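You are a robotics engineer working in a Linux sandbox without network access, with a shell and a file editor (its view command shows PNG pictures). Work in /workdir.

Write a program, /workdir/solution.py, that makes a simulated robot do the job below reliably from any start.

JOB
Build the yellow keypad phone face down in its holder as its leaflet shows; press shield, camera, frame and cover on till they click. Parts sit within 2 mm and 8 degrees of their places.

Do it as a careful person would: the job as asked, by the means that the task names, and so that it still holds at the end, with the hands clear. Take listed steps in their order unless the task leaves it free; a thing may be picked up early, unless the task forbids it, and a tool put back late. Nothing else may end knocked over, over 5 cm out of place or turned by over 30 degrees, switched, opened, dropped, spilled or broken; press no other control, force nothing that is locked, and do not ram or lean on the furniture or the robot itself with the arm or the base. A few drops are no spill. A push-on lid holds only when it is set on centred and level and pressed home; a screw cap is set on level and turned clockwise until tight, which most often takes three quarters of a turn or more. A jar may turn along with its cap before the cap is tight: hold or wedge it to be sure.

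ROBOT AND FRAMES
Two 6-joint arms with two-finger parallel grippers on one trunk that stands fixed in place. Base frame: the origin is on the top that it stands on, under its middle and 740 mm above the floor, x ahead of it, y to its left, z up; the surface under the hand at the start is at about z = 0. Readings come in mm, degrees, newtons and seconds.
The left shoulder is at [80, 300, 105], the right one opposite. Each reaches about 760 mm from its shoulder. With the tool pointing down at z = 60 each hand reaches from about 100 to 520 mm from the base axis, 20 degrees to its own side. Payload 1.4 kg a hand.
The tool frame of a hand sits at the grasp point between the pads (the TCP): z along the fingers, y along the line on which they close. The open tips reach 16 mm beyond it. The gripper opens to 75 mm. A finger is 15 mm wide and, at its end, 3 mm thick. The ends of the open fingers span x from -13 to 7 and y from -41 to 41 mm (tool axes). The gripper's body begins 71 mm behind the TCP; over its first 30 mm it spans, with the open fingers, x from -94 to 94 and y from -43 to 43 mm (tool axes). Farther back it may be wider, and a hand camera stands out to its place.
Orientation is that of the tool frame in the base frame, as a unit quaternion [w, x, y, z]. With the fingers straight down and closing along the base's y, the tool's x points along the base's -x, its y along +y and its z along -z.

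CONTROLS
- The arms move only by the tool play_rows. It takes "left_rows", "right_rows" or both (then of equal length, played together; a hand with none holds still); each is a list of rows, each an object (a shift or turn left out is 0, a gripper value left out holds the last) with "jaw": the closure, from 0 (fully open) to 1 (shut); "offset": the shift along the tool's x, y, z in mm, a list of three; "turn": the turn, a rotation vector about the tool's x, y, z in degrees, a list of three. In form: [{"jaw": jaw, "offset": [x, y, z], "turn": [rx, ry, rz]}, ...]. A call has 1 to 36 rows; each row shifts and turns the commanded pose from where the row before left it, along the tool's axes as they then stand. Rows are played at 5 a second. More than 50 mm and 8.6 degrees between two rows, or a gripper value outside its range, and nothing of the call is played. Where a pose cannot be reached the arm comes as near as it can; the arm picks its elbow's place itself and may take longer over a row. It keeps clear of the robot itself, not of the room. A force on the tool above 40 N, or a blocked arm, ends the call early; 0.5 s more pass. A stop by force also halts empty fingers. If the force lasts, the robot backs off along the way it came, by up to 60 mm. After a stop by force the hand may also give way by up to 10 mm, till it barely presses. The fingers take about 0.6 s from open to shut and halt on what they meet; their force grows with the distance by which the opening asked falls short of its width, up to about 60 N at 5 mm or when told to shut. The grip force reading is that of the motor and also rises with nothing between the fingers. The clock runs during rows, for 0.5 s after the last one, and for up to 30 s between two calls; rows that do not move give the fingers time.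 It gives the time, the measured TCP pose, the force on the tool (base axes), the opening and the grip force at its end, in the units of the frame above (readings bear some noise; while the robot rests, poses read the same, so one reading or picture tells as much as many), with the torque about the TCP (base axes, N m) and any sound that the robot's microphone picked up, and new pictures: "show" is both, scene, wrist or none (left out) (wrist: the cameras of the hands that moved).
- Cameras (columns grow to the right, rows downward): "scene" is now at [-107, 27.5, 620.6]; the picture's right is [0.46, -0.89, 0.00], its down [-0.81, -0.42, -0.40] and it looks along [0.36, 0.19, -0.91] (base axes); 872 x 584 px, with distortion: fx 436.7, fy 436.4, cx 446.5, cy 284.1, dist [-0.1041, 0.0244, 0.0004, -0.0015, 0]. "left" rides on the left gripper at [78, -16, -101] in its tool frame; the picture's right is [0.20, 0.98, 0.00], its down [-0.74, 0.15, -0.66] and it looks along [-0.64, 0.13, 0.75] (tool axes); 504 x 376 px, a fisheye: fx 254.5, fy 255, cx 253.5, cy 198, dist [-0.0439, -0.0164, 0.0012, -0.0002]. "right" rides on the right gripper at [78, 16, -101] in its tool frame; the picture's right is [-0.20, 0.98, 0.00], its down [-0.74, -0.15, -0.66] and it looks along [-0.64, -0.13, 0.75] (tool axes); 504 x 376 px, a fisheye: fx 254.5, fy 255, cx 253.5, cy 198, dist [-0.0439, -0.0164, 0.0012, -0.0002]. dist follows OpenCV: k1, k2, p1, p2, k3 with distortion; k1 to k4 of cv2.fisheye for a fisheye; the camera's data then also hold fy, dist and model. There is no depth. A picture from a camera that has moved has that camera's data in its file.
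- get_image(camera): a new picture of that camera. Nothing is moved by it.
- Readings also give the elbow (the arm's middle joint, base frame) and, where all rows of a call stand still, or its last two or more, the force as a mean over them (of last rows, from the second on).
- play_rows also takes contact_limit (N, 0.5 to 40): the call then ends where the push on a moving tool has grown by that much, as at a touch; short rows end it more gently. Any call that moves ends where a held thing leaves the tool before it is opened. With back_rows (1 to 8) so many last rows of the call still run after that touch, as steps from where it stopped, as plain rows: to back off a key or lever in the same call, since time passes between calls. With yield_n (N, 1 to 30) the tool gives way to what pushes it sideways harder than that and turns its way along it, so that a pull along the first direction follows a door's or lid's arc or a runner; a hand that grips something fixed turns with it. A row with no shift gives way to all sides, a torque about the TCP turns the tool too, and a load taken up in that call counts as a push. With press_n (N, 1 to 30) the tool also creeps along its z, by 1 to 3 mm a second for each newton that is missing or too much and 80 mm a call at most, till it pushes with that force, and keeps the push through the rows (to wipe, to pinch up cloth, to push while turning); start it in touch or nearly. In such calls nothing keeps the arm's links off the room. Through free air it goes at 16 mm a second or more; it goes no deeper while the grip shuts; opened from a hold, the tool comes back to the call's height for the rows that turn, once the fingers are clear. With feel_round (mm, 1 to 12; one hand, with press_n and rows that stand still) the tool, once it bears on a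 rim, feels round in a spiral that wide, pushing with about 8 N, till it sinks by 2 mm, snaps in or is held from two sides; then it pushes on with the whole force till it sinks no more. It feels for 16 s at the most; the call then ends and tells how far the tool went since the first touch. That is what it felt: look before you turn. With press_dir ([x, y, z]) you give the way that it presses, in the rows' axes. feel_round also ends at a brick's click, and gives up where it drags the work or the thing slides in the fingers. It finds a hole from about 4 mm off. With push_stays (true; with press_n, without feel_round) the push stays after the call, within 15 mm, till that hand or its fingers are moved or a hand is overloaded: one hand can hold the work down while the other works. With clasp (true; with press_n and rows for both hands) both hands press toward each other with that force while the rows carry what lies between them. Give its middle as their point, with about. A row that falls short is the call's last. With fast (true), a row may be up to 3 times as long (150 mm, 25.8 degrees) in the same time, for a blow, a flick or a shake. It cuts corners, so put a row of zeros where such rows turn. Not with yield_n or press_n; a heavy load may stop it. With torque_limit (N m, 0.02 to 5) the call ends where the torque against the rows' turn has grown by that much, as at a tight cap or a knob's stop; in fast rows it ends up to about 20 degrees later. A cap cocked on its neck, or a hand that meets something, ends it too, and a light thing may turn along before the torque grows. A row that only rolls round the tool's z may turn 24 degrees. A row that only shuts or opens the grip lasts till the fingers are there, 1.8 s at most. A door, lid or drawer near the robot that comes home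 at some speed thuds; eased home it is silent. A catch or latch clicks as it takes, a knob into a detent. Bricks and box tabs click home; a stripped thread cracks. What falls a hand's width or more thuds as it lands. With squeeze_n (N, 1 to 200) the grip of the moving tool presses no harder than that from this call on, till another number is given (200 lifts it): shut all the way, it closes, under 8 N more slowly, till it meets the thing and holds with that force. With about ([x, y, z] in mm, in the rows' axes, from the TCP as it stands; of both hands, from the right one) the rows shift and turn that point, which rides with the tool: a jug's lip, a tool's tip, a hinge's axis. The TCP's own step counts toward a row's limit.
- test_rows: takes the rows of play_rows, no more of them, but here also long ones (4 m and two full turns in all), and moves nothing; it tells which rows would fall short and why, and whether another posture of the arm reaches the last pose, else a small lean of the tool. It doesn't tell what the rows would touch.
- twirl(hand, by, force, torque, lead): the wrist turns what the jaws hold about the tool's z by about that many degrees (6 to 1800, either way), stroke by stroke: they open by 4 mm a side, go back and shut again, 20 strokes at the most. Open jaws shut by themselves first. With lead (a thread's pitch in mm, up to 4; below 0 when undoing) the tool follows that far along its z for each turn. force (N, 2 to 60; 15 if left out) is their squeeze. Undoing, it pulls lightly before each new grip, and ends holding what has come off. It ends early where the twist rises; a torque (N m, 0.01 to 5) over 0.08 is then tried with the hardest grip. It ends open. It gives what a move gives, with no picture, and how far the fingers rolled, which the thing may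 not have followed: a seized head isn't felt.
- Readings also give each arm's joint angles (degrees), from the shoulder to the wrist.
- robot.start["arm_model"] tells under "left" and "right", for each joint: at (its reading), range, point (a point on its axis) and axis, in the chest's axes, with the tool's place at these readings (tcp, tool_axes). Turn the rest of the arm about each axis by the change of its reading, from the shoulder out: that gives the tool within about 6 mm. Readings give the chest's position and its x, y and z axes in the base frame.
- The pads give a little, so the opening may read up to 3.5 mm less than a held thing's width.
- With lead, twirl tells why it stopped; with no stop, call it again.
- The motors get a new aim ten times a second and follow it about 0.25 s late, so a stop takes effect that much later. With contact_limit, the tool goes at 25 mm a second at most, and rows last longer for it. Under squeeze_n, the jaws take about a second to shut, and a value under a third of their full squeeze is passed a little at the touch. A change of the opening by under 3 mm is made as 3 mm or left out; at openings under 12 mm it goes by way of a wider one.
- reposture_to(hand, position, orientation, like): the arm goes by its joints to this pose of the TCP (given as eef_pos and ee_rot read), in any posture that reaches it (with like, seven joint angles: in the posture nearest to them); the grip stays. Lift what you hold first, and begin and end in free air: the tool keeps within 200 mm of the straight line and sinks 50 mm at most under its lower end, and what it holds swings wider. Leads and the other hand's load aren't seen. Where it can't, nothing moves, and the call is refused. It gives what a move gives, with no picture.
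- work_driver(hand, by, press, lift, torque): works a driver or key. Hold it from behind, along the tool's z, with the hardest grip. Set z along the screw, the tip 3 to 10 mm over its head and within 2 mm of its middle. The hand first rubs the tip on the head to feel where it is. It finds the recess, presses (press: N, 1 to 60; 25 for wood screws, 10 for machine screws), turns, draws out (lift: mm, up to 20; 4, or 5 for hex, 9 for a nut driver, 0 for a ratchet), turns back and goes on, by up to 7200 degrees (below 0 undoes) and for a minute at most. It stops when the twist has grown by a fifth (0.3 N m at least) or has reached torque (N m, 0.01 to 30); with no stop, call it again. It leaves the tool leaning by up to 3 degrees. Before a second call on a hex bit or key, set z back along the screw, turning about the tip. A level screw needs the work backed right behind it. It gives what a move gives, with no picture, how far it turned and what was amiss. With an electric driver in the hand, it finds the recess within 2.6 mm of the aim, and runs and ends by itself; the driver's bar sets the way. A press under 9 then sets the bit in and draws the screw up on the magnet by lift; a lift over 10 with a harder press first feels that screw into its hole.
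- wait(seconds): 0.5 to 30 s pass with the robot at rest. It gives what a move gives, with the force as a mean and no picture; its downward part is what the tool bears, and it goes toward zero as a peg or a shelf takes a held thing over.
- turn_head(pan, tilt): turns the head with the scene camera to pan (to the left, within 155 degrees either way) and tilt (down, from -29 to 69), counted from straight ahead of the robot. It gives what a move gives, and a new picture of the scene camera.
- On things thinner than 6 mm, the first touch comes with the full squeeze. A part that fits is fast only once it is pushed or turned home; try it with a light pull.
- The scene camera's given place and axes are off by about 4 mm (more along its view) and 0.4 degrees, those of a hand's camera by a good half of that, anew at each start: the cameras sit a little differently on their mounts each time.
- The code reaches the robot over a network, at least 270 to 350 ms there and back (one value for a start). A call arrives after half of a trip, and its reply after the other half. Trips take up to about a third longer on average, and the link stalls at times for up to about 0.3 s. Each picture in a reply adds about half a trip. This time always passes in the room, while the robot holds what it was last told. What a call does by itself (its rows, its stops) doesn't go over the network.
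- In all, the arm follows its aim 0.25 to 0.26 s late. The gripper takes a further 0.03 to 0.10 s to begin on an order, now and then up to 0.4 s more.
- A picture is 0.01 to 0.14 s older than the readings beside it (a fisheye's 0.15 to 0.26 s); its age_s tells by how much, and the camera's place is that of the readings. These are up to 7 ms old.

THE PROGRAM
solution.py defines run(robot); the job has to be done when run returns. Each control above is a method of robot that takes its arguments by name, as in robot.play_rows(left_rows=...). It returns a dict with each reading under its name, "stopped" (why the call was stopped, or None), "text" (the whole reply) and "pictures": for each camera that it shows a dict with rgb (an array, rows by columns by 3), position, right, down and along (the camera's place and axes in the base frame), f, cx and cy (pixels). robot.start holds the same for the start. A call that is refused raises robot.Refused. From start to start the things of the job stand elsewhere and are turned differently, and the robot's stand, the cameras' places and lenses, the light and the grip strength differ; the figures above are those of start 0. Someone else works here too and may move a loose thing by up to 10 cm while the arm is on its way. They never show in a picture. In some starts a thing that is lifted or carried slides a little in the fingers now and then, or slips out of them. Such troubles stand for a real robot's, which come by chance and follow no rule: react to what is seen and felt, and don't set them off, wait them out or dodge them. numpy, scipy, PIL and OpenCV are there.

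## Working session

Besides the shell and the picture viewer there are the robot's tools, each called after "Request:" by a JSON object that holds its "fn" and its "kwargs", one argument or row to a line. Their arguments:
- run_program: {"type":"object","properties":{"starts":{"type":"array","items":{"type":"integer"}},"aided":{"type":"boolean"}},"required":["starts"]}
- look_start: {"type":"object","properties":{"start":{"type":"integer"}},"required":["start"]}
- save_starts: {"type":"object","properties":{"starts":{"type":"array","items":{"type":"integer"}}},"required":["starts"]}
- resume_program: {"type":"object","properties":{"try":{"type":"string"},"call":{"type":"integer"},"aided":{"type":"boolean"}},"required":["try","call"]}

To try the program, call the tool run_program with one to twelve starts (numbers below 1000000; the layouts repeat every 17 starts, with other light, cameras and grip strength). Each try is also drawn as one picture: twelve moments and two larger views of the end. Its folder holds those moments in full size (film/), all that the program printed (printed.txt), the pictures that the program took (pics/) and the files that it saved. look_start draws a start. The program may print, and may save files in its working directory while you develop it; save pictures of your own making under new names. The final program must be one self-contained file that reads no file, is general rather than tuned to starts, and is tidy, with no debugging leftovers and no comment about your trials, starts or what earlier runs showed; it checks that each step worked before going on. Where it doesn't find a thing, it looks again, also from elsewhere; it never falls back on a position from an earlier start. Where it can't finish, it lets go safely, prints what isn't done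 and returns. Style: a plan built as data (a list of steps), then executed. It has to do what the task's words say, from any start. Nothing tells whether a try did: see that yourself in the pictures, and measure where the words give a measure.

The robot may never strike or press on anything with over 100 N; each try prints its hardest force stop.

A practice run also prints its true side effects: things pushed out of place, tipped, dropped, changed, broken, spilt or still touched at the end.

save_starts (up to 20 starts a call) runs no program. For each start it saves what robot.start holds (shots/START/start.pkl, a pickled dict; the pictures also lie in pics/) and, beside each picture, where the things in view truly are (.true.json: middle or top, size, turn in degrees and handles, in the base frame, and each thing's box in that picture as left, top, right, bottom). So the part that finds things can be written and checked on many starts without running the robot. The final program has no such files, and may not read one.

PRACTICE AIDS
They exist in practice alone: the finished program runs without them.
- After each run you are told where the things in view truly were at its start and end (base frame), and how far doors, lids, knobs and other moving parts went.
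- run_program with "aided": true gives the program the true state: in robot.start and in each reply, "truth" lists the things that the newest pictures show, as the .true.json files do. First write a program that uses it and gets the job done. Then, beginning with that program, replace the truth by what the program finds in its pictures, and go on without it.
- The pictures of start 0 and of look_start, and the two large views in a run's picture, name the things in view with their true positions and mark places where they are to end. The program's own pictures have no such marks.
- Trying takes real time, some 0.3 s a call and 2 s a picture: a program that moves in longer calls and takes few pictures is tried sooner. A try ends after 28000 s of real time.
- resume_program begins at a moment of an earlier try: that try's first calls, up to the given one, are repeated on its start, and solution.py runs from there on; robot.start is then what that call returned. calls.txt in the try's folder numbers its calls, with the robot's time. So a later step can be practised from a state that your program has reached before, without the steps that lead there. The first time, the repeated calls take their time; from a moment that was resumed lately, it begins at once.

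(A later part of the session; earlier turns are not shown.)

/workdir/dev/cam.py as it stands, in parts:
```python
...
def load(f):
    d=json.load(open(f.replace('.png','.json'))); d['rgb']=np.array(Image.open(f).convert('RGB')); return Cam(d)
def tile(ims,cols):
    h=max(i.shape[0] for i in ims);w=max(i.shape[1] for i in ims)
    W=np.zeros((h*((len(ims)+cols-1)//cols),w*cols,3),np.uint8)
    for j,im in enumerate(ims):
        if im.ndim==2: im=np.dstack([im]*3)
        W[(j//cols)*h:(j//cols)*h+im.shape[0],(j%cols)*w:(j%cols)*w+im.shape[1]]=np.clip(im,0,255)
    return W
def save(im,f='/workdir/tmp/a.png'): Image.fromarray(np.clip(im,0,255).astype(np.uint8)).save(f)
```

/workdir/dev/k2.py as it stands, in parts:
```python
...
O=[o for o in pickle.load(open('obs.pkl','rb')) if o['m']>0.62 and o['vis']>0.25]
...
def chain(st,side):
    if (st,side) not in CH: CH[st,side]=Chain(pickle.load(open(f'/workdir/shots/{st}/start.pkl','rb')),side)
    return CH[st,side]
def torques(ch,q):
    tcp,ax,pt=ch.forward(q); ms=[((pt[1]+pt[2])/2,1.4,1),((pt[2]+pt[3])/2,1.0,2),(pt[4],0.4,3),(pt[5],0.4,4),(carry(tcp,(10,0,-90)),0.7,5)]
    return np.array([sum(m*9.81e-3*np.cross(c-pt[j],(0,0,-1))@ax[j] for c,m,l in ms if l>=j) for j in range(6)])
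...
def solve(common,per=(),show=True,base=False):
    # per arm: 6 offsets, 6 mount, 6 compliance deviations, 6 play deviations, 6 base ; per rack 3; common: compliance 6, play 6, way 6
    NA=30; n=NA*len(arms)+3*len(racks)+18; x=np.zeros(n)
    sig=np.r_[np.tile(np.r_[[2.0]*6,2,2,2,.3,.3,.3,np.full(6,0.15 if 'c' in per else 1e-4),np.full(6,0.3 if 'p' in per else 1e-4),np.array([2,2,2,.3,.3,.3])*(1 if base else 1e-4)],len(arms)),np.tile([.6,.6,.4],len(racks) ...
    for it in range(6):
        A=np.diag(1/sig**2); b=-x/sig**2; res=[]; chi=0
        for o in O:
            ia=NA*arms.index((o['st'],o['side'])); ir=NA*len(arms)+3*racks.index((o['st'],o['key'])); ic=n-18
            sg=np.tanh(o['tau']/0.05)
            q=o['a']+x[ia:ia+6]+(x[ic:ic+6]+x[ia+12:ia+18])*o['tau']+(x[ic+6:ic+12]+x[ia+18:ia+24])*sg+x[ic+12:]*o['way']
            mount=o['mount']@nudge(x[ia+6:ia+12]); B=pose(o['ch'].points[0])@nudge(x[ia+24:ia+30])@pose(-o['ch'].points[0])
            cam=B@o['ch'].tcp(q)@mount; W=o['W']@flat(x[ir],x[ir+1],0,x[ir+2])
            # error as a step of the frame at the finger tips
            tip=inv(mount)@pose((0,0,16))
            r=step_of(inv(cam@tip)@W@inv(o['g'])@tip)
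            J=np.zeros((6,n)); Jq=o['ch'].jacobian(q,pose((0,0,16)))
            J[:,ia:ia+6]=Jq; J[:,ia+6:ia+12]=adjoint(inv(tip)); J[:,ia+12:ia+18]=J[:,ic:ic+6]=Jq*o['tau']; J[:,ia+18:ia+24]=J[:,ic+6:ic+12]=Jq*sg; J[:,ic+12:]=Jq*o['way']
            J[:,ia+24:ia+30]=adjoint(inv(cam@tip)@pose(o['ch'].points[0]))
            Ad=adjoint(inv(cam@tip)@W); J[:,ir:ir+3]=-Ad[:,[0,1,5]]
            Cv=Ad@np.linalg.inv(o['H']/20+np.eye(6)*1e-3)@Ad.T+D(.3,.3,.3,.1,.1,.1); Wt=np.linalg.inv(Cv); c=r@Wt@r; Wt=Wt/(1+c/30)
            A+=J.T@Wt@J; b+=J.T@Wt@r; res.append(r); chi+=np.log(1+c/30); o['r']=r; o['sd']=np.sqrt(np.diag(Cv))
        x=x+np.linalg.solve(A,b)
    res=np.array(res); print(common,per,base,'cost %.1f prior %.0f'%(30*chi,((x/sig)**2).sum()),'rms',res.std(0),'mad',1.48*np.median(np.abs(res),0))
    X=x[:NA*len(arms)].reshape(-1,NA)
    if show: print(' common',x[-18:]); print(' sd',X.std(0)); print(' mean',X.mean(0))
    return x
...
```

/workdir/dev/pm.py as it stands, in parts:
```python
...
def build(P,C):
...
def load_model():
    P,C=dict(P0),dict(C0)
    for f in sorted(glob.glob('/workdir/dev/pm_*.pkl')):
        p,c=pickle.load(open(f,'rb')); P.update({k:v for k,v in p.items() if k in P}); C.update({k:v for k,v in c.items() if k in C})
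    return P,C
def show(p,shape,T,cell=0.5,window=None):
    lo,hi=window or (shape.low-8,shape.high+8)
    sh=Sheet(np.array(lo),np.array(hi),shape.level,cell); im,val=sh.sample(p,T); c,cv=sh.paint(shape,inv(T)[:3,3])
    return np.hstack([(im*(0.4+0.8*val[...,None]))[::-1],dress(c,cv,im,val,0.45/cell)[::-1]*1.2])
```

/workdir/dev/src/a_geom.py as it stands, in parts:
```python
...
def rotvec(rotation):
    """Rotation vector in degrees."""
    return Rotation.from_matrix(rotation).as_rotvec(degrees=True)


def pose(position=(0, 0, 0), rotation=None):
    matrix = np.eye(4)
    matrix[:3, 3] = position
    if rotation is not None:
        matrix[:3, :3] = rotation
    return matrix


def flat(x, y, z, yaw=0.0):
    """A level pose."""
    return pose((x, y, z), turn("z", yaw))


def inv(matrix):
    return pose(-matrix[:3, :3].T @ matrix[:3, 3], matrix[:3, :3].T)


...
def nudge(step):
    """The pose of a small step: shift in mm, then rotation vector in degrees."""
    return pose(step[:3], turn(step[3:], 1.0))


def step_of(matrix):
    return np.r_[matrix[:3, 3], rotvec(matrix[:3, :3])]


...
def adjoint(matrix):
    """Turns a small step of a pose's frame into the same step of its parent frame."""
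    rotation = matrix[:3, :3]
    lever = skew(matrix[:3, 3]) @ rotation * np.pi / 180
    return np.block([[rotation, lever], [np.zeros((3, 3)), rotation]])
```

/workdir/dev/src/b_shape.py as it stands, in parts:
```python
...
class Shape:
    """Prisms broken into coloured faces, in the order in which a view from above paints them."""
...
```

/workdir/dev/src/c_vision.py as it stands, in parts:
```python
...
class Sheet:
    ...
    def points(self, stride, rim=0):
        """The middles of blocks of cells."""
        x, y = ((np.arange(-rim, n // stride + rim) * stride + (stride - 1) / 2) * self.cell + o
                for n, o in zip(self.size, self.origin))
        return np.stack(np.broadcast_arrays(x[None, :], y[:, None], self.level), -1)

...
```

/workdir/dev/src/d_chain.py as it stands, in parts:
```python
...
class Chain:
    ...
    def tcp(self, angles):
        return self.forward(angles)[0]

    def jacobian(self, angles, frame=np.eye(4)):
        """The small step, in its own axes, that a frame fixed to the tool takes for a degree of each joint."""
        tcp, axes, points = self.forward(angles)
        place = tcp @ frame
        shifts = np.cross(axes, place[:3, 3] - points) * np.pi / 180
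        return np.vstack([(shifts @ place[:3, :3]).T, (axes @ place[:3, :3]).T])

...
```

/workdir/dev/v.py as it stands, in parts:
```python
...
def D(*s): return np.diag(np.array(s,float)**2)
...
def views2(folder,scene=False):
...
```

```bash
cd /workdir/dev; sed -i '/^solve(.., *show=False)/,$d' k2.py; cat > k3.py <<'EOF'
exec(open('k2.py').read().replace('[2,2,2,.3,.3,.3])*(1 if','[10,10,3,.5,.5,.5])*(1 if'))
x=solve('cp','',base=True); X=x[:30*len(arms)].reshape(-1,30)
for k,r in zip(arms,X): print(k,sum((o['st'],o['side'])==k for o in O),r[:12],r[24:],chain(*k).points[0])
for o in O[::14]: print(o['src'],o['i'],o['tag'][:8],o['r'],o['sd'][:3])
EOF
time OMP_NUM_THREADS=1 python k3.py
```

```text
390
tau [[ 0.    2.43  4.55 -0.21 -0.24 -0.  ]
 [ 0.    7.49  4.77 -0.12  0.06 -0.  ]
 [ 0.   10.61  5.41  0.58  0.29  0.03]]
cp  True cost 3108.4 prior 260 rms [0.51 0.61 0.57 0.2  0.25 0.15] mad [0.39 0.43 0.41 0.19 0.16 0.13]
 common [ 0.    0.02 -0.08  0.3   0.66  0.42  0.    0.06  0.17  0.05 -0.06 -0.02  0.   -0.    0.    0.    0.    0.  ]
 sd [0.37 0.42 0.67 1.88 1.23 2.05 1.2  1.   2.17 0.19 0.12 0.14 0.   0.   0.   0.   0.   0.   0.   0.   0.   0.   0.   0.   9.04 3.4  2.04 0.17 0.36 0.03]
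 mean [-0.2   0.39  0.01 -0.23 -0.73  0.32  0.07 -0.08 -0.95 -0.01  0.02  0.    0.    0.   -0.    0.    0.    0.    0.    0.    0.    0.   -0.   -0.   -1.27  0.36  0.39  0.03 -0.67 -0.  ]
(0, 'left') 14 [ 0.08  0.07 -0.35  4.16 -0.66  2.04 -3.73 -1.5   1.35 -0.09  0.04  0.22] [15.66  3.4  -4.66  0.03 -0.42 -0.  ] [ 60.  299.9  64.1]
(0, 'right') 2 [-0.81  0.87 -1.72 -2.09 -2.4   4.17  0.17 -0.8  -0.98  0.17  0.08  0.18] [-18.    -7.23  -0.28  -0.06  -0.02  -0.05] [  60.  -300.1   64.1]
(1, 'left') 15 [ 0.48 -0.08 -0.45 -1.81  2.05  2.11 -1.06 -0.53 -0.08 -0.4   0.12  0.11] [-11.1   -0.97   0.82  -0.01  -0.23  -0.03] [ 60.1 300.1  64.1]
(1, 'right') 28 [-0.37  0.38  1.17  0.19 -1.21 -0.82 -0.97  2.3  -2.83  0.26 -0.08 -0.04] [ 5.63  0.31  2.31  0.03 -0.81 -0.02] [  60.1 -299.9   64.1]
(2, 'left') 15 [-0.33 -0.01  0.56  0.7  -1.47 -1.24 -0.33 -1.29  1.05  0.02  0.27  0.3 ] [ 4.52  1.67 -0.74 -0.05 -0.62  0.02] [ 60.  300.1  64.3]
(2, 'right') 2 [-0.93  0.34 -0.96 -0.01 -1.56  1.38 -0.21 -0.96 -0.81 -0.09  0.06  0.1 ] [-6.5  -1.32 -0.29  0.05 -0.05 -0.06] [  60.  -299.9   64.3]
(3, 'left') 6 [ 0.44  0.56 -0.26 -0.66  1.62  1.69  0.79 -0.29 -1.2   0.26 -0.06 -0.14] [-4.11 -1.22  1.    0.02 -0.83 -0.03] [ 60.  300.2  64. ]
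(3, 'right') 18 [-0.06  0.83  0.45 -0.05 -0.34 -0.22  1.32 -0.04  0.34 -0.06  0.05 -0.05] [ 1.86 -0.93  1.26 -0.08 -1.09 -0.  ] [  60.  -299.8   64. ]
(4, 'left') 9 [-0.23  0.46 -0.05  1.43 -0.86  2.88  0.39 -1.76 -0.62 -0.12 -0.14 -0.23] [ 5.01  4.51 -1.37  0.13 -1.07  0.01] [ 60.1 300.2  64.2]
(4, 'right') 15 [-0.17  0.34 -0.26  2.79 -0.71  0.46 -2.47 -0.98 -0.41  0.01  0.13  0.28] [10.97 -2.78  0.74 -0.28 -0.76 -0.01] [  60.1 -299.8   64.2]
(5, 'left') 5 [ 0.07  0.23  0.53 -1.68 -0.62 -1.81 -0.11  0.71 -0.69 -0.12 -0.08 -0.01] [-4.37 -0.13  2.16  0.09 -0.6  -0.  ] [ 59.7 299.9  64.1]
(5, 'right') 18 [ 0.47  0.14  0.51  2.38  0.53 -2.1   0.67  1.17 -0.91 -0.02  0.04 -0.08] [12.34  1.45 -2.46  0.12 -0.62  0.03] [  59.7 -300.1   64.1]
(6, 'left') 4 [-0.5   0.59 -1.31 -2.61 -1.42  3.27  0.31 -1.79 -1.07 -0.14  0.01 -0.1 ] [-14.42   3.42   0.03   0.34  -0.5    0.03] [ 59.9 300.   64. ]
(6, 'right') 18 [ 0.01  0.81  0.04  0.42  1.55 -1.06  1.78  0.41 -1.79  0.13  0.12 -0.04] [ 1.89  3.97 -1.26 -0.05 -1.05  0.  ] [  59.9 -300.    64. ]
(7, 'left') 8 [-0.25 -0.79  0.68 -0.39 -0.78  1.55  0.38 -0.05  1.55  0.07  0.09  0.  ] [-0.28  0.03 -0.47  0.05 -0.3   0.02] [ 60.2 299.9  64.1]
(7, 'right') 34 [-0.12  0.42  0.65 -1.   -0.36 -1.31  0.53  0.14 -4.72 -0.1  -0.01 -0.08] [-0.42  0.3   4.27 -0.07 -0.54 -0.01] [  60.2 -300.1   64.1]
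(8, 'left') 5 [-0.21  0.62 -0.37  2.36 -2.12 -4.42 -0.07 -0.51 -0.58 -0.06 -0.13  0.03] [ 8.06  2.17  0.2   0.06 -0.88  0.01] [ 60.1 300.2  64.3]
(8, 'right') 14 [-0.17  0.61 -0.65 -5.23  0.31 -1.7   0.1  -0.37  0.06 -0.07  0.1   0.03] [-25.53   3.87   4.13   0.3   -0.45  -0.01] [  60.1 -299.8   64.3]
(10, 'left') 45 [-0.18  0.89 -0.08 -0.53 -0.8  -2.28  1.08 -0.89 -5.94  0.01  0.26  0.27] [-1.72 -0.35  1.17 -0.   -1.12  0.01] [ 60.1 299.8  64. ]
(10, 'right') 7 [ 0.09  0.58  0.25 -1.58 -1.34  3.49  0.72  0.19 -0.75 -0.18 -0.08 -0.01] [-4.04 -8.22 -0.65 -0.36 -0.72  0.01] [  60.1 -300.2   64. ]
(12, 'left') 3 [-0.41  1.13 -0.05 -0.01 -0.71  0.79  0.16  0.9  -1.39 -0.32 -0.2  -0.21] [-4.69 -1.56  3.74  0.24 -1.02  0.03] [ 60.1 300.   64.3]
(12, 'right') 15 [-0.96  0.67  0.9  -1.44 -2.87  1.22 -0.4   1.21 -1.81  0.46 -0.19 -0.11] [-1.32 -4.44  2.92 -0.15 -1.11 -0.06] [  60.1 -300.    64.3]
(13, 'left') 46 [-0.65  0.53  0.7   0.58 -2.98  0.26  0.65  0.77  5.18 -0.03 -0.03 -0.08] [ 4.99  5.6  -1.01  0.16 -1.34  0.04] [ 59.9 299.9  64.1]
(13, 'right') 20 [-0.42 -0.21  0.3  -1.74 -0.76 -0.65  0.91  0.03 -5.04  0.23  0.03 -0.08] [-6.74  0.14 -0.99 -0.13 -0.52 -0.03] [  59.9 -300.1   64.1]
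(14, 'left') 5 [-0.2  -0.34 -0.27 -0.   -1.27  1.77 -0.92  0.84 -0.03 -0.18 -0.05 -0.04] [-1.33  5.44  1.39  0.44  0.06  0.01] [ 59.9 300.1  64. ]
(14, 'right') 19 [ 0.03  0.57  0.21 -0.23  0.13 -1.07  2.23  0.95 -2.62  0.18  0.07 -0.13] [ 0.5   2.08 -1.7   0.09 -0.66  0.  ] [  59.9 -299.9   64. ]
003 0 L0 [-0.58  0.88  0.21  0.02 -0.16 -0.07] [0.34 0.31 0.34]
003 11 R4 [ 0.24  0.13 -2.43 -0.83 -0.04  0.02] [0.54 0.36 0.74]
004 12 board [-0.71 -1.57  0.2   0.06 -0.    0.26] [0.31 0.32 0.43]
004 27 cam [ 0.   -0.05  0.27  0.15  0.07  0.01] [0.34 0.36 0.55]
005 6 frame [-0.39 -0.44 -0.03 -0.06 -0.05  0.  ] [0.32 0.31 0.31]
005 20 circuit  [-0.18  0.27  0.42  0.12 -0.1   0.01] [0.3  0.31 0.31]
005 65 ringer s [-0.24  0.18 -0.04  0.25 -0.29  0.04] [0.31 0.33 0.37]
006 68 lfing [-0.03  0.13 -0.02  0.    0.   -0.03] [0.34 0.31 0.35]
006 6 square c [ 0.07  0.18  0.07 -0.    0.11 -0.12] [0.31 0.31 0.31]
006 21 bat [ 0.84 -0.05 -1.05 -0.25  0.17 -0.25] [0.31 0.31 0.34]
008_start0 0 survey [ 0.3  -0.26 -0.04  0.03 -0.17  0.1 ] [0.33 0.32 0.34]
008_start0 21 rubber k [ 0.44 -0.22 -0.61 -0.36  0.38 -0.08] [0.32 0.35 0.43]
008_start1 6 survey [-0.42 -0.15  1.46  0.22  0.29  0.16] [0.69 0.46 0.97]
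008_start10 1 survey [ 0.53  0.55 -0.32  0.08 -0.32  0.1 ] [0.36 0.31 0.4 ]
008_start10 21 torch la [-0.   -0.    0.12  0.05 -0.08  0.01] [0.36 0.32 0.45]
008_start12 21 square c [ 0.1   0.4   0.25  0.04  0.09 -0.16] [0.31 0.33 0.36]
008_start13 11 holder [ 1.25  0.3  -1.46  0.28 -0.14  0.19] [0.4  0.32 0.43]
008_start14 3 survey [-0.01  0.12  0.1   0.02 -0.04 -0.11] [0.35 0.32 0.34]
008_start14 17 blue ear [ 0.72 -0.01  0.11  0.39  0.13 -0.02] [0.33 0.36 0.43]
008_start2 10 front sh [-0.   -0.1   0.08  0.04 -0.16  0.04] [0.31 0.31 0.33]
008_start3 3 survey [-0.08  0.03  0.68 -0.13 -0.22 -0.17] [0.36 0.48 0.5 ]
008_start3 19 blue ear [ 0.41  0.45 -0.34  0.25  0.33  0.05] [0.33 0.37 0.43]
008_start4 9 circuit  [-0.14 -0.22 -0.08  0.1   0.11 -0.02] [0.31 0.31 0.31]
008_start4 22 vibratio [ 0.01  0.26 -0.1  -0.21 -0.13  0.  ] [0.35 0.32 0.37]
008_start5 15 shield c [ 0.15  0.93  0.52  0.04 -0.3  -0.01] [0.35 0.33 0.38]
008_start6 6 survey [ 0.57 -0.13  0.45  0.11 -0.32  0.04] [0.36 0.32 0.4 ]
008_start6 19 vibratio [-0.21 -0.42  0.52 -0.36  0.02 -0.02] [0.34 0.32 0.36]
008_start8 11 display  [-0.11  0.14 -0.6  -0.17 -0.26 -0.21] [0.34 0.37 0.34]
real	0m3.054s
user	0m2.975s
sys	0m0.047s
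```

```bash
cd /workdir/dev; sed -i '/^def solve/,$d' k2.py; cat > k4.py <<'EOF'
exec(open('k2.py').read())
TP=pose((0,0,16))
# blocks: name -> (scope, sigmas)
def solve(B,show=True):
    idx={}; n=0; sig=[]
    for name,(scope,s) in B.items():
        for k in(arms if scope=='a' else racks if scope=='r' else sorted({a[0] for a in arms}) if scope=='s' else[0]): idx[name,k]=slice(n,n+len(s)); n+=len(s); sig+=list(s)
    sig=np.maximum(sig,1e-4); x=np.zeros(n)
    for it in range(7):
        A=np.diag(1/sig**2); b=-x/sig**2; res=[]; chi=0
        for o in O:
            key=lambda name:(name,{'a':(o['st'],o['side']),'r':(o['st'],o['key']),'c':0,'s':o['st']}[B[name][0]])
            val=lambda *names:sum((x[idx[key(nm)]] for nm in names if nm in B),np.zeros(6))
            sg=np.tanh(o['tau']/0.05); ch=o['ch']
            q=o['a']+val('q','q0')+val('c','c0')*o['tau']+val('p','p0')*sg+val('w')*o['way']+val('gain')*(o['a']-ch.rest)/100
            Bs=pose(ch.points[0])@nudge(val('base','base0'))@pose(-ch.points[0])
            t=Bs@ch.tcp(q); Jq=ch.jacobian(q,TP); Jr=ch.jacobian(q); Jr[:3]=0; Jr=adjoint(inv(TP))@Jr
            t=t@nudge(adjoint(TP)@Jr@val('rot'))@nudge(val('tool'))
            mount=o['mount']@nudge(val('m','m0')); cam=t@mount; W=o['W']@nudge(val('rack')); tip=inv(mount)@TP
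            r=step_of(inv(cam@tip)@W@inv(o['g'])@tip); J=np.zeros((6,n)); Ad=adjoint(inv(cam@tip)@W)
            Ab=adjoint(inv(cam@tip)@pose(ch.points[0]))
            for nm,j in dict(q=Jq,q0=Jq,c=Jq*o['tau'],c0=Jq*o['tau'],p=Jq*sg,p0=Jq*sg,w=Jq*o['way'],gain=Jq*(o['a']-ch.rest)/100,base=Ab,base0=Ab,rot=Jr,tool=adjoint(inv(TP)),m=adjoint(inv(tip)),m0=adjoint(inv(tip)),rack=-Ad).items():
                if nm in B: J[:,idx[key(nm)]]=j
            Cv=Ad@np.linalg.inv(o['H']/20+np.eye(6)*1e-3)@Ad.T+D(.3,.3,.3,.1,.1,.1); Wt=np.linalg.inv(Cv); c=r@Wt@r; Wt=Wt/(1+c/30)
            nz=np.flatnonzero(np.abs(J).sum(0)); Jn=J[:,nz]; A[np.ix_(nz,nz)]+=Jn.T@Wt@Jn; b[nz]+=Jn.T@Wt@r; res.append(r); chi+=np.log(1+c/30); o['r']=r
        x=x+np.linalg.solve(A,b)
    res=np.array(res); ev=np.linalg.slogdet(A)[1]+2*np.log(sig).sum()
    print(list(B),'cost %.0f prior %.0f ev %.0f total %.0f'%(30*chi,((x/sig)**2).sum(),ev,30*chi+((x/sig)**2).sum()+ev),'mad',1.48*np.median(np.abs(res),0))
    X={name:np.array([x[s] for (nm,k),s in idx.items() if nm==name]) for name in B}
    if show:
        for name in B: print('   ',name,X[name].mean(0),X[name].std(0) if len(X[name])>1 else '')
    return X
R=dict(rack=('r',[.5,.5,0,0,0,.35]),m=('a',[1.5,1.5,2.3,.25,.25,.25]),m0=('c',[1,1,1,.2,.2,.2]),q0=('c',[1]*6),c0=('c',[.5]*6),base0=('c',[3,3,3,.5,.5,.5]))
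if __name__=='__main__':
    solve(dict(R,q=('a',[.5,.5,.7,2,2,2]),base=('a',[9,4,2,.2,.2,.2])),False)
    solve(dict(R,q=('a',[.5]*6),rot=('a',[1,1,1,2,2,2])))
    solve(dict(R,q=('a',[.5]*6),tool=('a',[0,0,0,2,2,2])))
    solve(dict(R,q=('a',[.5]*6),tool=('a',[0,0,0,2,2,2]),rot=('a',[1,1,1,2,2,2]),base=('a',[3,3,2,.2,.2,.2])))
EOF
time OMP_NUM_THREADS=1 python k4.py
```

```text
390
tau [[ 0.    2.43  4.55 -0.21 -0.24 -0.  ]
 [ 0.    7.49  4.77 -0.12  0.06 -0.  ]
 [ 0.   10.61  5.41  0.58  0.29  0.03]]
['rack', 'm', 'm0', 'q0', 'c0', 'base0', 'q', 'base'] cost 3175 prior 285 ev 1961 total 5422 mad [0.39 0.48 0.41 0.18 0.18 0.12]
['rack', 'm', 'm0', 'q0', 'c0', 'base0', 'q', 'rot'] cost 4571 prior 1036 ev 1788 total 7395 mad [0.5  0.63 0.51 0.17 0.18 0.13]
    rack [-0.09  0.01  0.   -0.    0.    0.01] [0.72 1.99 0.   0.   0.   0.54]
    m [-0.    0.06 -0.36  0.    0.    0.  ] [1.83 2.2  3.51 0.24 0.14 0.15]
    m0 [-0.01  0.68 -1.76  0.05  0.07  0.05] 
    q0 [-0.28  0.29  0.48 -0.3  -0.76  0.42] 
    c0 [ 0.    0.04 -0.02  0.4   0.43  0.  ] 
    base0 [ 1.55  1.32 -0.2   0.01 -1.02 -0.09] 
    q [-0.    0.    0.   -0.   -0.01  0.  ] [0.56 0.24 0.37 0.98 0.97 0.2 ]
    rot [ 0.09 -0.04 -0.04 -0.18 -0.05 -0.05] [0.54 0.25 0.25 1.   0.74 1.81]
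['rack', 'm', 'm0', 'q0', 'c0', 'base0', 'q', 'tool'] cost 5180 prior 1164 ev 1670 total 8013 mad [0.49 0.66 0.51 0.2  0.19 0.13]
    rack [-0.08  0.01  0.   -0.    0.   -0.01] [0.76 2.1  0.   0.   0.   0.53]
    m [ 0.01  0.01 -0.41 -0.    0.   -0.  ] [1.74 2.41 3.57 0.15 0.1  0.03]
    m0 [ 0.06  0.15 -2.   -0.    0.04 -0.  ] 
    q0 [-0.25  0.4   0.71 -0.19 -0.69  0.26] 
    c0 [ 0.    0.03 -0.1   0.46  0.41 -0.11] 
    base0 [ 1.88  1.4  -0.69  0.02 -1.04 -0.04] 
    q [-0.    0.    0.01 -0.   -0.01  0.  ] [0.62 0.36 0.41 1.21 1.11 0.21]
    tool [ 0.   -0.   -0.   -0.08 -0.08 -0.23] [0.   0.   0.   0.49 0.88 2.04]
['rack', 'm', 'm0', 'q0', 'c0', 'base0', 'q', 'tool', 'rot', 'base'] cost 3027 prior 681 ev 2239 total 5947 mad [0.41 0.46 0.43 0.16 0.16 0.12]
    rack [-0.01  0.01  0.   -0.    0.   -0.03] [0.41 0.26 0.   0.   0.   0.21]
    m [-0.02  0.05 -0.34 -0.    0.    0.  ] [1.62 0.72 2.21 0.04 0.1  0.01]
    m0 [-0.2   0.54 -1.68 -0.02  0.01  0.03] 
    q0 [-0.17  0.34  0.24 -0.47 -0.5   0.64] 
    c0 [ 0.    0.04 -0.01  0.38  0.36 -0.1 ] 
    base0 [-0.33  1.06 -0.25  0.01 -0.9   0.01] 
    q [-0.    0.    0.   -0.   -0.    0.01] [0.23 0.24 0.55 1.4  0.94 0.17]
    tool [ 0.   -0.   -0.   -0.08 -0.   -0.06] [0.   0.   0.   0.34 0.3  0.94]
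    rot [ 0.07  0.01  0.01  0.05 -0.28 -0.07] [0.43 0.14 0.14 0.58 0.6  0.94]
    base [-0.01  0.04 -0.    0.   -0.01  0.  ] [7.33 2.41 1.44 0.1  0.15 0.05]
real	0m9.412s
user	0m9.260s
sys	0m0.071s
```

```bash
cd /workdir/dev; cat > k5.py <<'EOF'
__name__='x'
exec(open('k4.py').read())
Q=lambda *s:('a',list(s))
X=solve(dict(R,q=Q(.4,.4,.5,2,2,2),base=Q(9,4,3,.01,.01,.01)))
solve(dict(R,q=Q(.4,.4,.5,2,2,2),base=Q(9,4,3,.01,.01,.01),p0=('c',[.5]*6),w=('c',[.2]*6)))
solve(dict(R,q=Q(.4,.4,.5,2,2,2),base=Q(9,4,3,.01,.01,.01),gain=Q(*[.5]*6)))
solve(dict(R,q=Q(.4,.4,.5,2,2,2),base=Q(9,4,3,.01,.01,.01),c=Q(.01,.03,.03,.2,.2,.01)),False)
solve(dict(R,q=Q(.4,.4,.5,2,2,2),base=Q(9,4,3,.01,.01,.01),gain=('c',[2]*6)))
E=[]
for i,k in enumerate(arms):
    ch=chain(*k); q=ch.rest+X['q'][i]+X['q0'][0]+X['c0'][0]*torques(ch,ch.rest)
    t=pose(ch.points[0])@nudge(X['base'][i]+X['base0'][0])@pose(-ch.points[0])@ch.tcp(q); E.append(np.r_[t[:3,3]-ch.tool[:3,3],rotvec(t[:3,:3]@ch.tool[:3,:3].T)])
print(np.mean(E,0),np.std(E,0)); print(np.array(E)[:12])
EOF
time OMP_NUM_THREADS=1 python k5.py
```

```text
390
tau [[ 0.    2.43  4.55 -0.21 -0.24 -0.  ]
 [ 0.    7.49  4.77 -0.12  0.06 -0.  ]
 [ 0.   10.61  5.41  0.58  0.29  0.03]]
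['rack', 'm', 'm0', 'q0', 'c0', 'base0', 'q', 'base'] cost 3391 prior 277 ev 1864 total 5532 mad [0.39 0.5  0.42 0.19 0.19 0.13]
    rack [-0.    0.01  0.   -0.    0.   -0.02] [0.37 0.08 0.   0.   0.   0.2 ]
    m [-0.01  0.07 -0.31  0.01  0.    0.  ] [1.19 0.86 2.16 0.19 0.12 0.15]
    m0 [-0.07  0.77 -1.54  0.11  0.05  0.01] 
    q0 [-0.21  0.61  0.44 -0.41 -0.68  0.32] 
    c0 [ 0.    0.02 -0.08  0.43  0.41 -0.18] 
    base0 [-0.54  0.56 -0.48  0.04 -1.01 -0.07] 
    q [-0.    0.    0.   -0.06 -0.1   0.05] [0.28 0.26 0.36 1.95 1.24 2.1 ]
    base [-0.19  0.04 -0.02  0.   -0.   -0.  ] [8.57 3.48 2.11 0.   0.   0.  ]
['rack', 'm', 'm0', 'q0', 'c0', 'base0', 'q', 'base', 'p0', 'w'] cost 3346 prior 273 ev 1933 total 5552 mad [0.38 0.47 0.42 0.19 0.19 0.13]
    rack [-0.    0.01 -0.   -0.   -0.   -0.02] [0.36 0.08 0.   0.   0.   0.2 ]
    m [-0.01  0.03 -0.25  0.01  0.    0.  ] [1.19 0.78 2.16 0.19 0.12 0.15]
    m0 [-0.08  0.4  -1.25  0.11  0.05  0.01] 
    q0 [-0.21  0.62  0.33 -0.48 -0.67  0.32] 
    c0 [ 0.    0.02 -0.06  0.26  0.69 -0.03] 
    base0 [-0.57  0.57  0.53  0.04 -1.   -0.07] 
    q [-0.    0.    0.   -0.07 -0.1   0.05] [0.28 0.27 0.35 1.94 1.24 2.1 ]
    base [-0.2   0.04  0.02  0.   -0.   -0.  ] [8.58 3.52 2.02 0.   0.   0.  ]
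    p0 [ 0.    0.04  0.08  0.06 -0.05  0.01] 
    w [0.   0.   0.01 0.02 0.   0.  ] 
['rack', 'm', 'm0', 'q0', 'c0', 'base0', 'q', 'base', 'gain'] cost 2911 prior 307 ev 2109 total 5327 mad [0.35 0.44 0.41 0.17 0.17 0.11]
    rack [-0.    0.01  0.   -0.   -0.   -0.02] [0.39 0.09 0.   0.   0.   0.21]
    m [-0.01  0.02 -0.23  0.01  0.    0.  ] [1.13 0.69 2.15 0.19 0.12 0.14]
    m0 [-0.1   0.27 -1.13  0.09  0.05  0.01] 
    q0 [-0.24  0.24  0.02 -0.18 -0.67  0.3 ] 
    c0 [ 0.    0.06 -0.04  0.51  0.46 -0.09] 
    base0 [-0.39  0.59 -0.79  0.03 -0.99 -0.08] 
    q [-0.    0.    0.   -0.03 -0.1   0.05] [0.28 0.27 0.34 1.92 1.23 2.07]
    base [-0.14  0.04 -0.03  0.   -0.   -0.  ] [8.63 3.12 1.89 0.   0.   0.  ]
    gain [ 0.09 -0.02  0.24  0.07 -0.12  0.02] [0.29 0.15 0.25 0.22 0.29 0.18]
['rack', 'm', 'm0', 'q0', 'c0', 'base0', 'q', 'base', 'c'] cost 3284 prior 298 ev 1933 total 5515 mad [0.37 0.47 0.44 0.18 0.19 0.13]
['rack', 'm', 'm0', 'q0', 'c0', 'base0', 'q', 'base', 'gain'] cost 3192 prior 277 ev 1909 total 5378 mad [0.38 0.5  0.38 0.18 0.18 0.13]
    rack [-0.    0.    0.   -0.   -0.   -0.02] [0.41 0.09 0.   0.   0.   0.21]
    m [-0.01  0.05 -0.3   0.01  0.    0.  ] [1.22 0.83 2.12 0.19 0.12 0.15]
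    m0 [-0.1   0.56 -1.48  0.09  0.05  0.01] 
    q0 [-0.26 -0.17  0.58 -0.17 -0.67  0.33] 
    c0 [ 0.    0.11 -0.15  0.55  0.4  -0.09] 
    base0 [-0.2   0.73 -1.16  0.03 -1.   -0.1 ] 
    q [-0.   -0.    0.01 -0.03 -0.1   0.05] [0.29 0.26 0.34 1.91 1.23 2.1 ]
    base [-0.07  0.05 -0.04  0.   -0.   -0.  ] [8.6  3.38 2.13 0.   0.   0.  ]
    gain [ 0.21 -0.62  0.41  0.25 -0.32 -0.03] 
[ 0.81 -0.03  0.42  0.03 -0.71  0.09] [1.08 0.87 1.95 1.46 1.94 2.23]
[[ 1.57 -0.45  0.94 -0.5   2.9   2.04]
 [-0.6  -0.44 -2.48  2.81 -3.08 -5.18]
 [ 0.51  0.82  1.61  2.09 -3.33  1.65]
 [ 0.98  0.96 -0.29  1.28  0.74  0.41]
 [-0.05  0.59  0.23 -1.5   0.23 -0.87]
 [ 0.83 -0.35  0.2   1.87 -0.88 -2.54]
 [ 0.72  0.09  1.09  1.61 -1.45  1.25]
 [ 0.88 -0.51 -0.6   0.3   0.03  0.12]
 [-0.31  0.82  1.25 -0.71  0.75  3.09]
 [ 0.54 -1.28  3.85  0.6   2.04 -0.69]
 [ 1.47  0.12  0.73 -0.63 -1.98 -1.78]
 [ 0.53  0.96 -0.47 -0.35  2.23  2.3 ]]
real	0m10.880s
user	0m10.793s
sys	0m0.080s
```

```bash
cd /workdir/dev; cat > k6.py <<'EOF'
__name__='x'
exec(open('k4.py').read())
Q=lambda *s:('a',list(s))
R2={k:v for k,v in R.items() if k!='c0'}
solve(dict(R2,q=Q(.3,.3,.4,2,1.5,2),base=Q(9,4,3,.01,.01,.01)),False)
solve(dict(R2,q=Q(.3,.3,.4,2,1.5,2),base=Q(9,4,3,.01,.01,.01),gain=Q(*[.4]*6)))
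solve(dict(R2,q=Q(.3,.3,.4,2,1.5,2),base=Q(9,4,3,.2,.2,.2),gain=Q(*[.6]*6)))
EOF
OMP_NUM_THREADS=1 python k6.py | tail -19
cat > l1.py <<'EOF'
from v import *
np.set_printoptions(precision=2)
for k in (0,3,12):
    LOG,start,T=pickle.load(open(f'/workdir/runs/008_start{k}/log.pkl','rb'))
    for side in('left','right'):
        L=[e for e in LOG if e['side']==side]
        if len(L)<10: continue
        DR=np.array([0.35,0.65,0.42,0.4,0.5,0.5])
        E=np.array([e['angles']-e['goal'] for e in L]); Wy=np.array([np.sign(e['goal']-e['before'])*(np.abs(e['goal']-e['before'])>1) for e in L]); bad=[i for i,e in enumerate(L) if e['bad']]
        print(k,side,len(L),'bad',bad)
        for s in(1,-1): print('  way',s,'mean',np.array([E[Wy[:,j]==s,j].mean() for j in range(6)]),'sd',np.array([E[Wy[:,j]==s,j].std() for j in range(6)]))
EOF
python l1.py; grep -h -m3 -A12 "play_rows" ../runs/008_start0/calls.txt | cut -c1-200 | head -20
```

```text
['rack', 'm', 'm0', 'q0', 'base0', 'q', 'base'] cost 3548 prior 328 ev 1791 total 5667 mad [0.42 0.48 0.44 0.18 0.22 0.13]
['rack', 'm', 'm0', 'q0', 'base0', 'q', 'base', 'gain'] cost 3046 prior 394 ev 2001 total 5441 mad [0.35 0.46 0.44 0.18 0.2  0.11]
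    rack [-0.    0.01  0.   -0.   -0.   -0.02] [0.41 0.1  0.   0.   0.   0.23]
    m [-0.    0.16 -0.47 -0.    0.    0.  ] [1.15 0.79 2.18 0.19 0.12 0.15]
    m0 [-0.06  1.8  -2.31 -0.08  0.05  0.01] 
    q0 [-0.23  0.8  -0.29 -0.05 -0.75  0.3 ] 
    base0 [-0.5   0.52 -3.53  0.04 -0.99 -0.07] 
    q [-0.    0.   -0.   -0.01 -0.06  0.05] [0.23 0.25 0.29 1.94 1.23 2.09]
    base [-0.17  0.04 -0.14  0.   -0.   -0.  ] [8.52 3.39 2.12 0.   0.   0.  ]
    gain [ 0.05  0.42  0.09 -0.14 -0.1  -0.01] [0.26 0.22 0.25 0.27 0.25 0.16]
['rack', 'm', 'm0', 'q0', 'base0', 'q', 'base', 'gain'] cost 2806 prior 368 ev 2159 total 5332 mad [0.32 0.44 0.39 0.17 0.18 0.11]
    rack [-0.    0.01  0.   -0.   -0.   -0.02] [0.41 0.09 0.   0.   0.   0.21]
    m [ 0.    0.14 -0.46 -0.01  0.   -0.  ] [1.13 0.78 2.13 0.13 0.12 0.15]
    m0 [ 0.01  1.67 -2.28 -0.14  0.04 -0.  ] 
    q0 [-0.23  0.68 -0.34  0.05 -0.72  0.29] 
    base0 [-0.48  0.5  -3.72  0.05 -0.84 -0.06] 
    q [-0.    0.   -0.    0.01 -0.06  0.04] [0.18 0.22 0.27 1.95 1.23 2.06]
    base [-0.16  0.03 -0.14  0.   -0.01 -0.  ] [8.62 3.1  2.12 0.1  0.18 0.08]
    gain [ 0.06  0.53  0.12 -0.16 -0.16  0.02] [0.32 0.32 0.27 0.35 0.39 0.2 ]
0 left 31 bad []
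  way 1 mean [ 0.12 -0.18  0.06 -0.16 -0.08  0.08] sd [0.13 0.34 0.3  0.21 0.   0.21]
  way -1 mean [ 0.05 -0.17  0.35 -0.06  0.1   0.14] sd [0.27 0.25 0.23 0.21 0.   0.24]
3 left 10 bad []
  way 1 mean [-0.03 -0.38  0.1  -0.01 -0.2  -0.02] sd [0.13 0.16 0.1  0.13 0.   0.11]
  way -1 mean [-0.08 -0.44  0.18 -0.09  0.11 -0.12] sd [0.03 0.13 0.22 0.09 0.   0.06]
3 right 34 bad []
  way 1 mean [ 0.01 -0.22 -0.07 -0.02  0.   -0.01] sd [0.13 0.19 0.11 0.15 0.   0.15]
  way -1 mean [ 0.11 -0.27  0.12  0.19 -0.1   0.06] sd [0.12 0.25 0.24 0.16 0.   0.13]
12 left 12 bad []
  way 1 mean [ 0.11 -0.03  0.27 -0.1  -0.22  0.04] sd [0.14 0.53 0.11 0.22 0.   0.13]
  way -1 mean [-0.03 -0.38  0.12 -0.04  0.28 -0.09] sd [0.13 0.34 0.26 0.15 0.   0.08]
12 right 36 bad []
  way 1 mean [-0.05 -0.26  0.05 -0.19 -0.1   0.01] sd [0.15 0.18 0.31 0.39 0.   0.18]
  way -1 mean [ 0.13 -0.24  0.3   0.01  0.11  0.08] sd [0.22 0.24 0.46 0.32 0.   0.22]
4 6.2 s play_rows
5 6.7 s test_rows
6 9.1 s play_rows
7 9.6 s test_rows
8 12.1 s play_rows
9 12.6 s test_rows
10 15.0 s play_rows
11 15.5 s test_rows
12 18.0 s play_rows
13 18.5 s test_rows
14 20.9 s play_rows
15 21.4 s test_rows
16 23.9 s play_rows
17 24.3 s test_rows
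18 24.7 s test_rows
19 28.7 s play_rows
20 29.2 s test_rows
```

```bash
cd /workdir/dev; python -c "
from pm import *
P,C=load_model()
print(' '.join('%s=%.1f'%(k,v) for k,v in P.items() if not k.startswith('fi_')))
print(' '.join('%s=(%d,%d,%d)'%(k,*v) for k,v in C.items()))
s=pickle.load(open('/workdir/shots/0/start.pkl','rb')); print(s['left_joint angles'],s['left_ee_rot'],s['left_eef_pos'],s['left_width'],{k:v for k,v in s['pictures']['left'].items() if k!='rgb'})
x,c=pickle.load(open('fingers.pkl','rb')); print(x[:35].reshape(5,7))
V,_,T=views2('008_start1'); M=build(P,C)
AL=[a for a in pickle.load(open('obs.pkl','rb')) if a['src']=='008_start1' and a['key']=='hrack']
ims=[]
for a,(k,x) in zip([a for a in AL if a['tag']!='survey'],(('cover',-129),('frame',-43),('board',43),('shell',129))):
    ims.append(show(V[a['i']],Shape(M[k],4),a['g']@flat(x,0,13),0.3))
save(tile(ims,4))
"
```

```text
hr_rail_y=44.2 hr_rail_w=6.5 hr_rail_l=329.7 hr_z=5.2 hr_top=13.0 sh_r=7.8 sh_rim=4.6 sh_wall=1.5 sh_floor=2.1 sh_wy=21.5 sh_ww=35.4 sh_wl=44.4 sh_wz=1.5 sh_ky=-32.1 sh_kw=40.4 sh_kl=42.1 sh_px=18.0 sh_py1=57.2 sh_py2=-60.2 sh_pd=4.6 sh_pz=5.8 sh_slot=55.7 sh_gz=3.7 sh_tabx=25.5 sh_tabz=6.1 sh_tab1=36.4 sh_tab2=-42.1 bo_z=1.4 bo_lx=-15.9 bo_ly=53.2 bo_cx=0.1 bo_cy=53.2 bo_mx=-15.9 bo_my=33.2 bo_sx=7.2 bo_sy=33.2 bo_ix=0.2 bo_iy=-9.9 bo_px=2.0 bo_py=-51.9 bo_pad=4.4 bo_gz=1.6 bo_gap=0.5 bo_gt=1.2 bo_leg=2.6 bo_chip=0.8 bo_h1x=18.2 bo_h1y=57.3 bo_h2x=-17.9 bo_h2y=-60.3 bo_ig=1.5 fr_r=8.0 fr_rim=5.0 fr_top=8.9 fr_y1=21.3 fr_y2=-38.6 fr_in=2.1 fr_hw=50.4 fr_h1=12.5 fr_h2=-31.6 fr_deck=4.9 fr_by=-8.9 fr_gz=8.2 fr_lx=-16.0 fr_ly=53.8 fr_cx=0.2 fr_cy=53.8 fr_ld=6.0 fr_cd=8.0 fr_gx=2.0 fr_gy=-52.0 fr_gp=4.0 fr_gl=12.0 fr_tx=9.7 fr_ty=20.5 co_r=7.8 co_top=7.1 co_lx=-16.4 co_ly=53.6 co_cx=-0.3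 co_cy=53.6 co_ld=6.0 co_cd=7.9 co_gx=1.7 co_gy=-52.0 co_gp=4.0 co_gl=9.8 sr_z=5.4 sr_top=13.0 sr_f=0.8 sr_x1=-35.4 sr_x2=42.2 ke_y=-90.6 di_y=-7.9 ba_y=79.0 ea_y=-112.3 sd_y=-76.2 ca_y=-36.9 la_y=0.3 mo_y=38.6 sp_y=79.0 si_y=117.0 ke_z=5.5 ke_ry=15.9 ke_ro=11.7 ke_ri=6.2 ke_dx=12.6 ke_d0=5.9 ke_dy=7.5 ke_dd=4.1 ba_z=4.9 ba_s=4.7 ba_tx=9.6 ba_ty=0.2 ea_z=3.7 ea_w=9.2 ea_l=5.5 ca_z=3.6 ca_d=5.3 mo_z=4.2 mo_w=4.2 mo_l=9.1 sp_z=4.0 sp_o=12.6 sp_i=6.9 si_z=0.6 si_x=-7.7 si_w=7.0 si_l=12.5 si_cut=2.7 ho_z=20.2 ho_w=68.5 ho_l=147.0 ho_gz=3.8 ho_gap=1.3 ho_gt=3.1 ho_lx=20.9 ho_ly=20.3 ho_my=72.0 ho_mw=17.6 ho_ml=4.5 ho_ey=85.8 ho_ew=23.1 ho_el=21.1 ho_ez=2.0 ho_sd=7.4 ho_sy=85.8 di_z=3.6 di_tw=22.2 di_tl=17.2 di_ty=-17.5 di_gy=-12.0 di_gw=16.0 di_gl=2.8 sd_z=3.6 sd_dx=4.1 sd_dy=4.1 sd_dd=1.2 la_z=3.5 la_d=5.0 width=75.0
finger=(42,42,43) wood=(172,153,120) woodside=(80,68,50) rail=(185,166,131) yellow=(203,160,41) yside=(108,77,15) yguide=(197,154,44) window=(45,44,31) pin=(197,172,104) slot=(131,89,8) green=(63,105,68) gside=(8,8,8) black=(19,33,21) gold=(152,146,69) chip=(42,48,39) silver=(131,153,121) hole=(90,94,65) smd=(210,210,200) grey=(72,76,68) greyside=(43,42,34) deck=(62,65,57) lens=(40,38,27) torch=(202,201,148) grille=(71,75,67) ygrille=(106,81,30) contact=(152,126,59) pad=(211,208,198) padside=(85,80,71) key=(42,41,37) bat=(66,128,78) batside=(43,64,36) battop=(49,49,38) text=(134,164,127) blue=(74,96,138) blueside=(50,58,77) metal=(203,196,178) cam=(44,41,34) camlens=(58,66,81) red=(146,65,48) redside=(89,37,24) spk=(51,46,37) cone=(71,66,53) spkring=(177,145,68) white=(196,191,170) whiteside=(152,141,138) purple=(111,67,121) steel=(184,186,186) steelside=(61,79,99) sguide=(99,100,101) mark=(136,56,48) screw=(191,189,187) disp=(159,157,152) dispside=(216,216,218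) orange=(200,109,36) strip=(118,88,26) can=(162,162,158) dot=(19,16,8) lamp=(179,175,150) lampside=(102,103,91) led=(195,170,62)
[0.5, 25.2, 0.0, 77.2, 78.2, 89.5, 0.6] [-0.005, -0.001, 1.0, -0.005] [398.0, 294.8, 110.0] 75.0 {'position': array([321.2, 279.2, 210.8]), 'right': array([-0.21,  0.98, -0.01]), 'down': array([0.74, 0.16, 0.65]), 'along': array([ 0.64,  0.13, -0.76]), 'f': 254.5, 'cx': 253.5, 'cy': 198.0, 'fy': 255.0, 'dist': array([-0.04, -0.02,  0.  , -0.  ]), 'model': 'fisheye', 'age_s': 0.201}
[[-6.39 -6.31 -6.21 -6.22 -6.47 -6.45 -5.67]
 [ 4.6   7.47 12.22 19.62 30.13 41.51 52.11]
 [ 2.57  3.35  4.28  5.62  7.83 13.68 20.99]
 [-0.   -0.    0.12  0.34  0.86  1.88  2.84]
 [-0.01  0.    0.01  0.21  0.87  1.56  2.65]]
```

View /workdir/tmp/a.png

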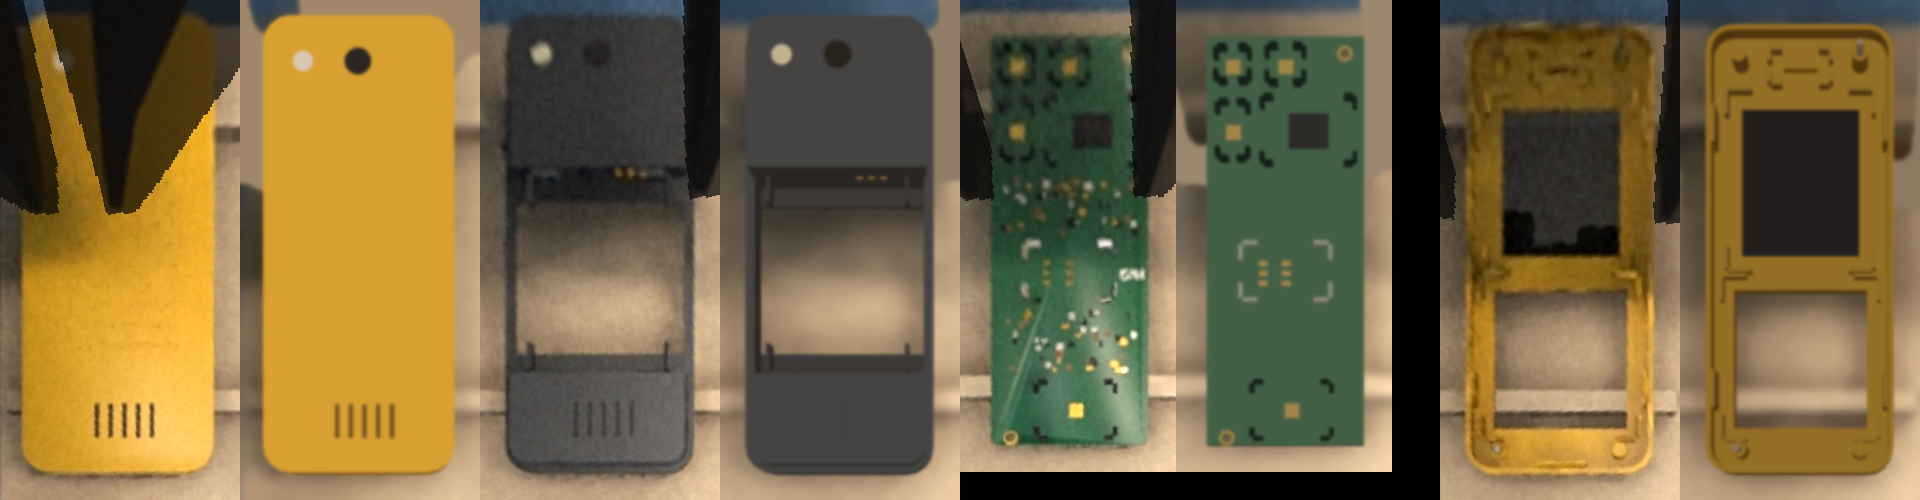

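```bash
cd /workdir/dev
python -c "
from v import *
V,_,T=views2('008_start4')
V=sorted(V,key=lambda p:p.o[p.side+'_width'])
L=[p for p in V if p.side=='left']; R=[p for p in V if p.side=='right']
save(tile([L[0].rgb,L[-1].rgb,R[0].rgb,R[-1].rgb],2))
mine=set('front shell,rubber keypad,display module,blue earpiece,circuit board,torch lamp,vibration motor,ringer speaker,sim card,green battery,shield can,square camera,inner frame,battery cover,housing rack,small parts rack'.split(','))
for st in (0,1,2,3,4,5,6,8,10,12,13,14):
    T=pickle.load(open(f'/workdir/runs/008_start{st}/log.pkl','rb'))[2]
    tall=[t for n,t in T.items() if n not in mine and t['foot_top_z'][1]>30]
    out=[]
    for t in tall:
        d,n=min((np.hypot(*np.subtract(t['centre'][:2],T[m]['centre'][:2])),m) for m in mine if m in T and 'rack' not in m)
        if d<190: out.append('%s h%d (%d,%d) %d from %s'%(t['name'][:10],t['foot_top_z'][1],*t['centre'][:2],d,n[:7]))
    print(st,out)
np.set_printoptions(precision=5); s=pickle.load(open('/workdir/shots/0/start.pkl','rb')); print(s['pictures']['left']['right'])
"
```

```text
0 ['zoom lens h95 (330,-172) 139 from square ']
1 ['zoom lens h95 (330,-372) 141 from ringer ', 'microscope h42 (245,-370) 147 from square ']
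2 ['zoom lens h95 (330,-172) 165 from square ']
3 []
4 ['zoom lens h95 (330,-372) 169 from vibrati', 'microscope h42 (245,-370) 164 from square ']
5 ['zoom lens h95 (330,-422) 170 from shield ', 'microscope h42 (245,-420) 133 from torch l']
6 []
8 ['keypad pho h265 (634,-100) 146 from torch l']
10 ['zoom lens h95 (330,-172) 139 from square ']
12 []
13 ['zoom lens h95 (330,-172) 93 from shield ']
14 []
[-0.2052  0.9787 -0.0063]
```

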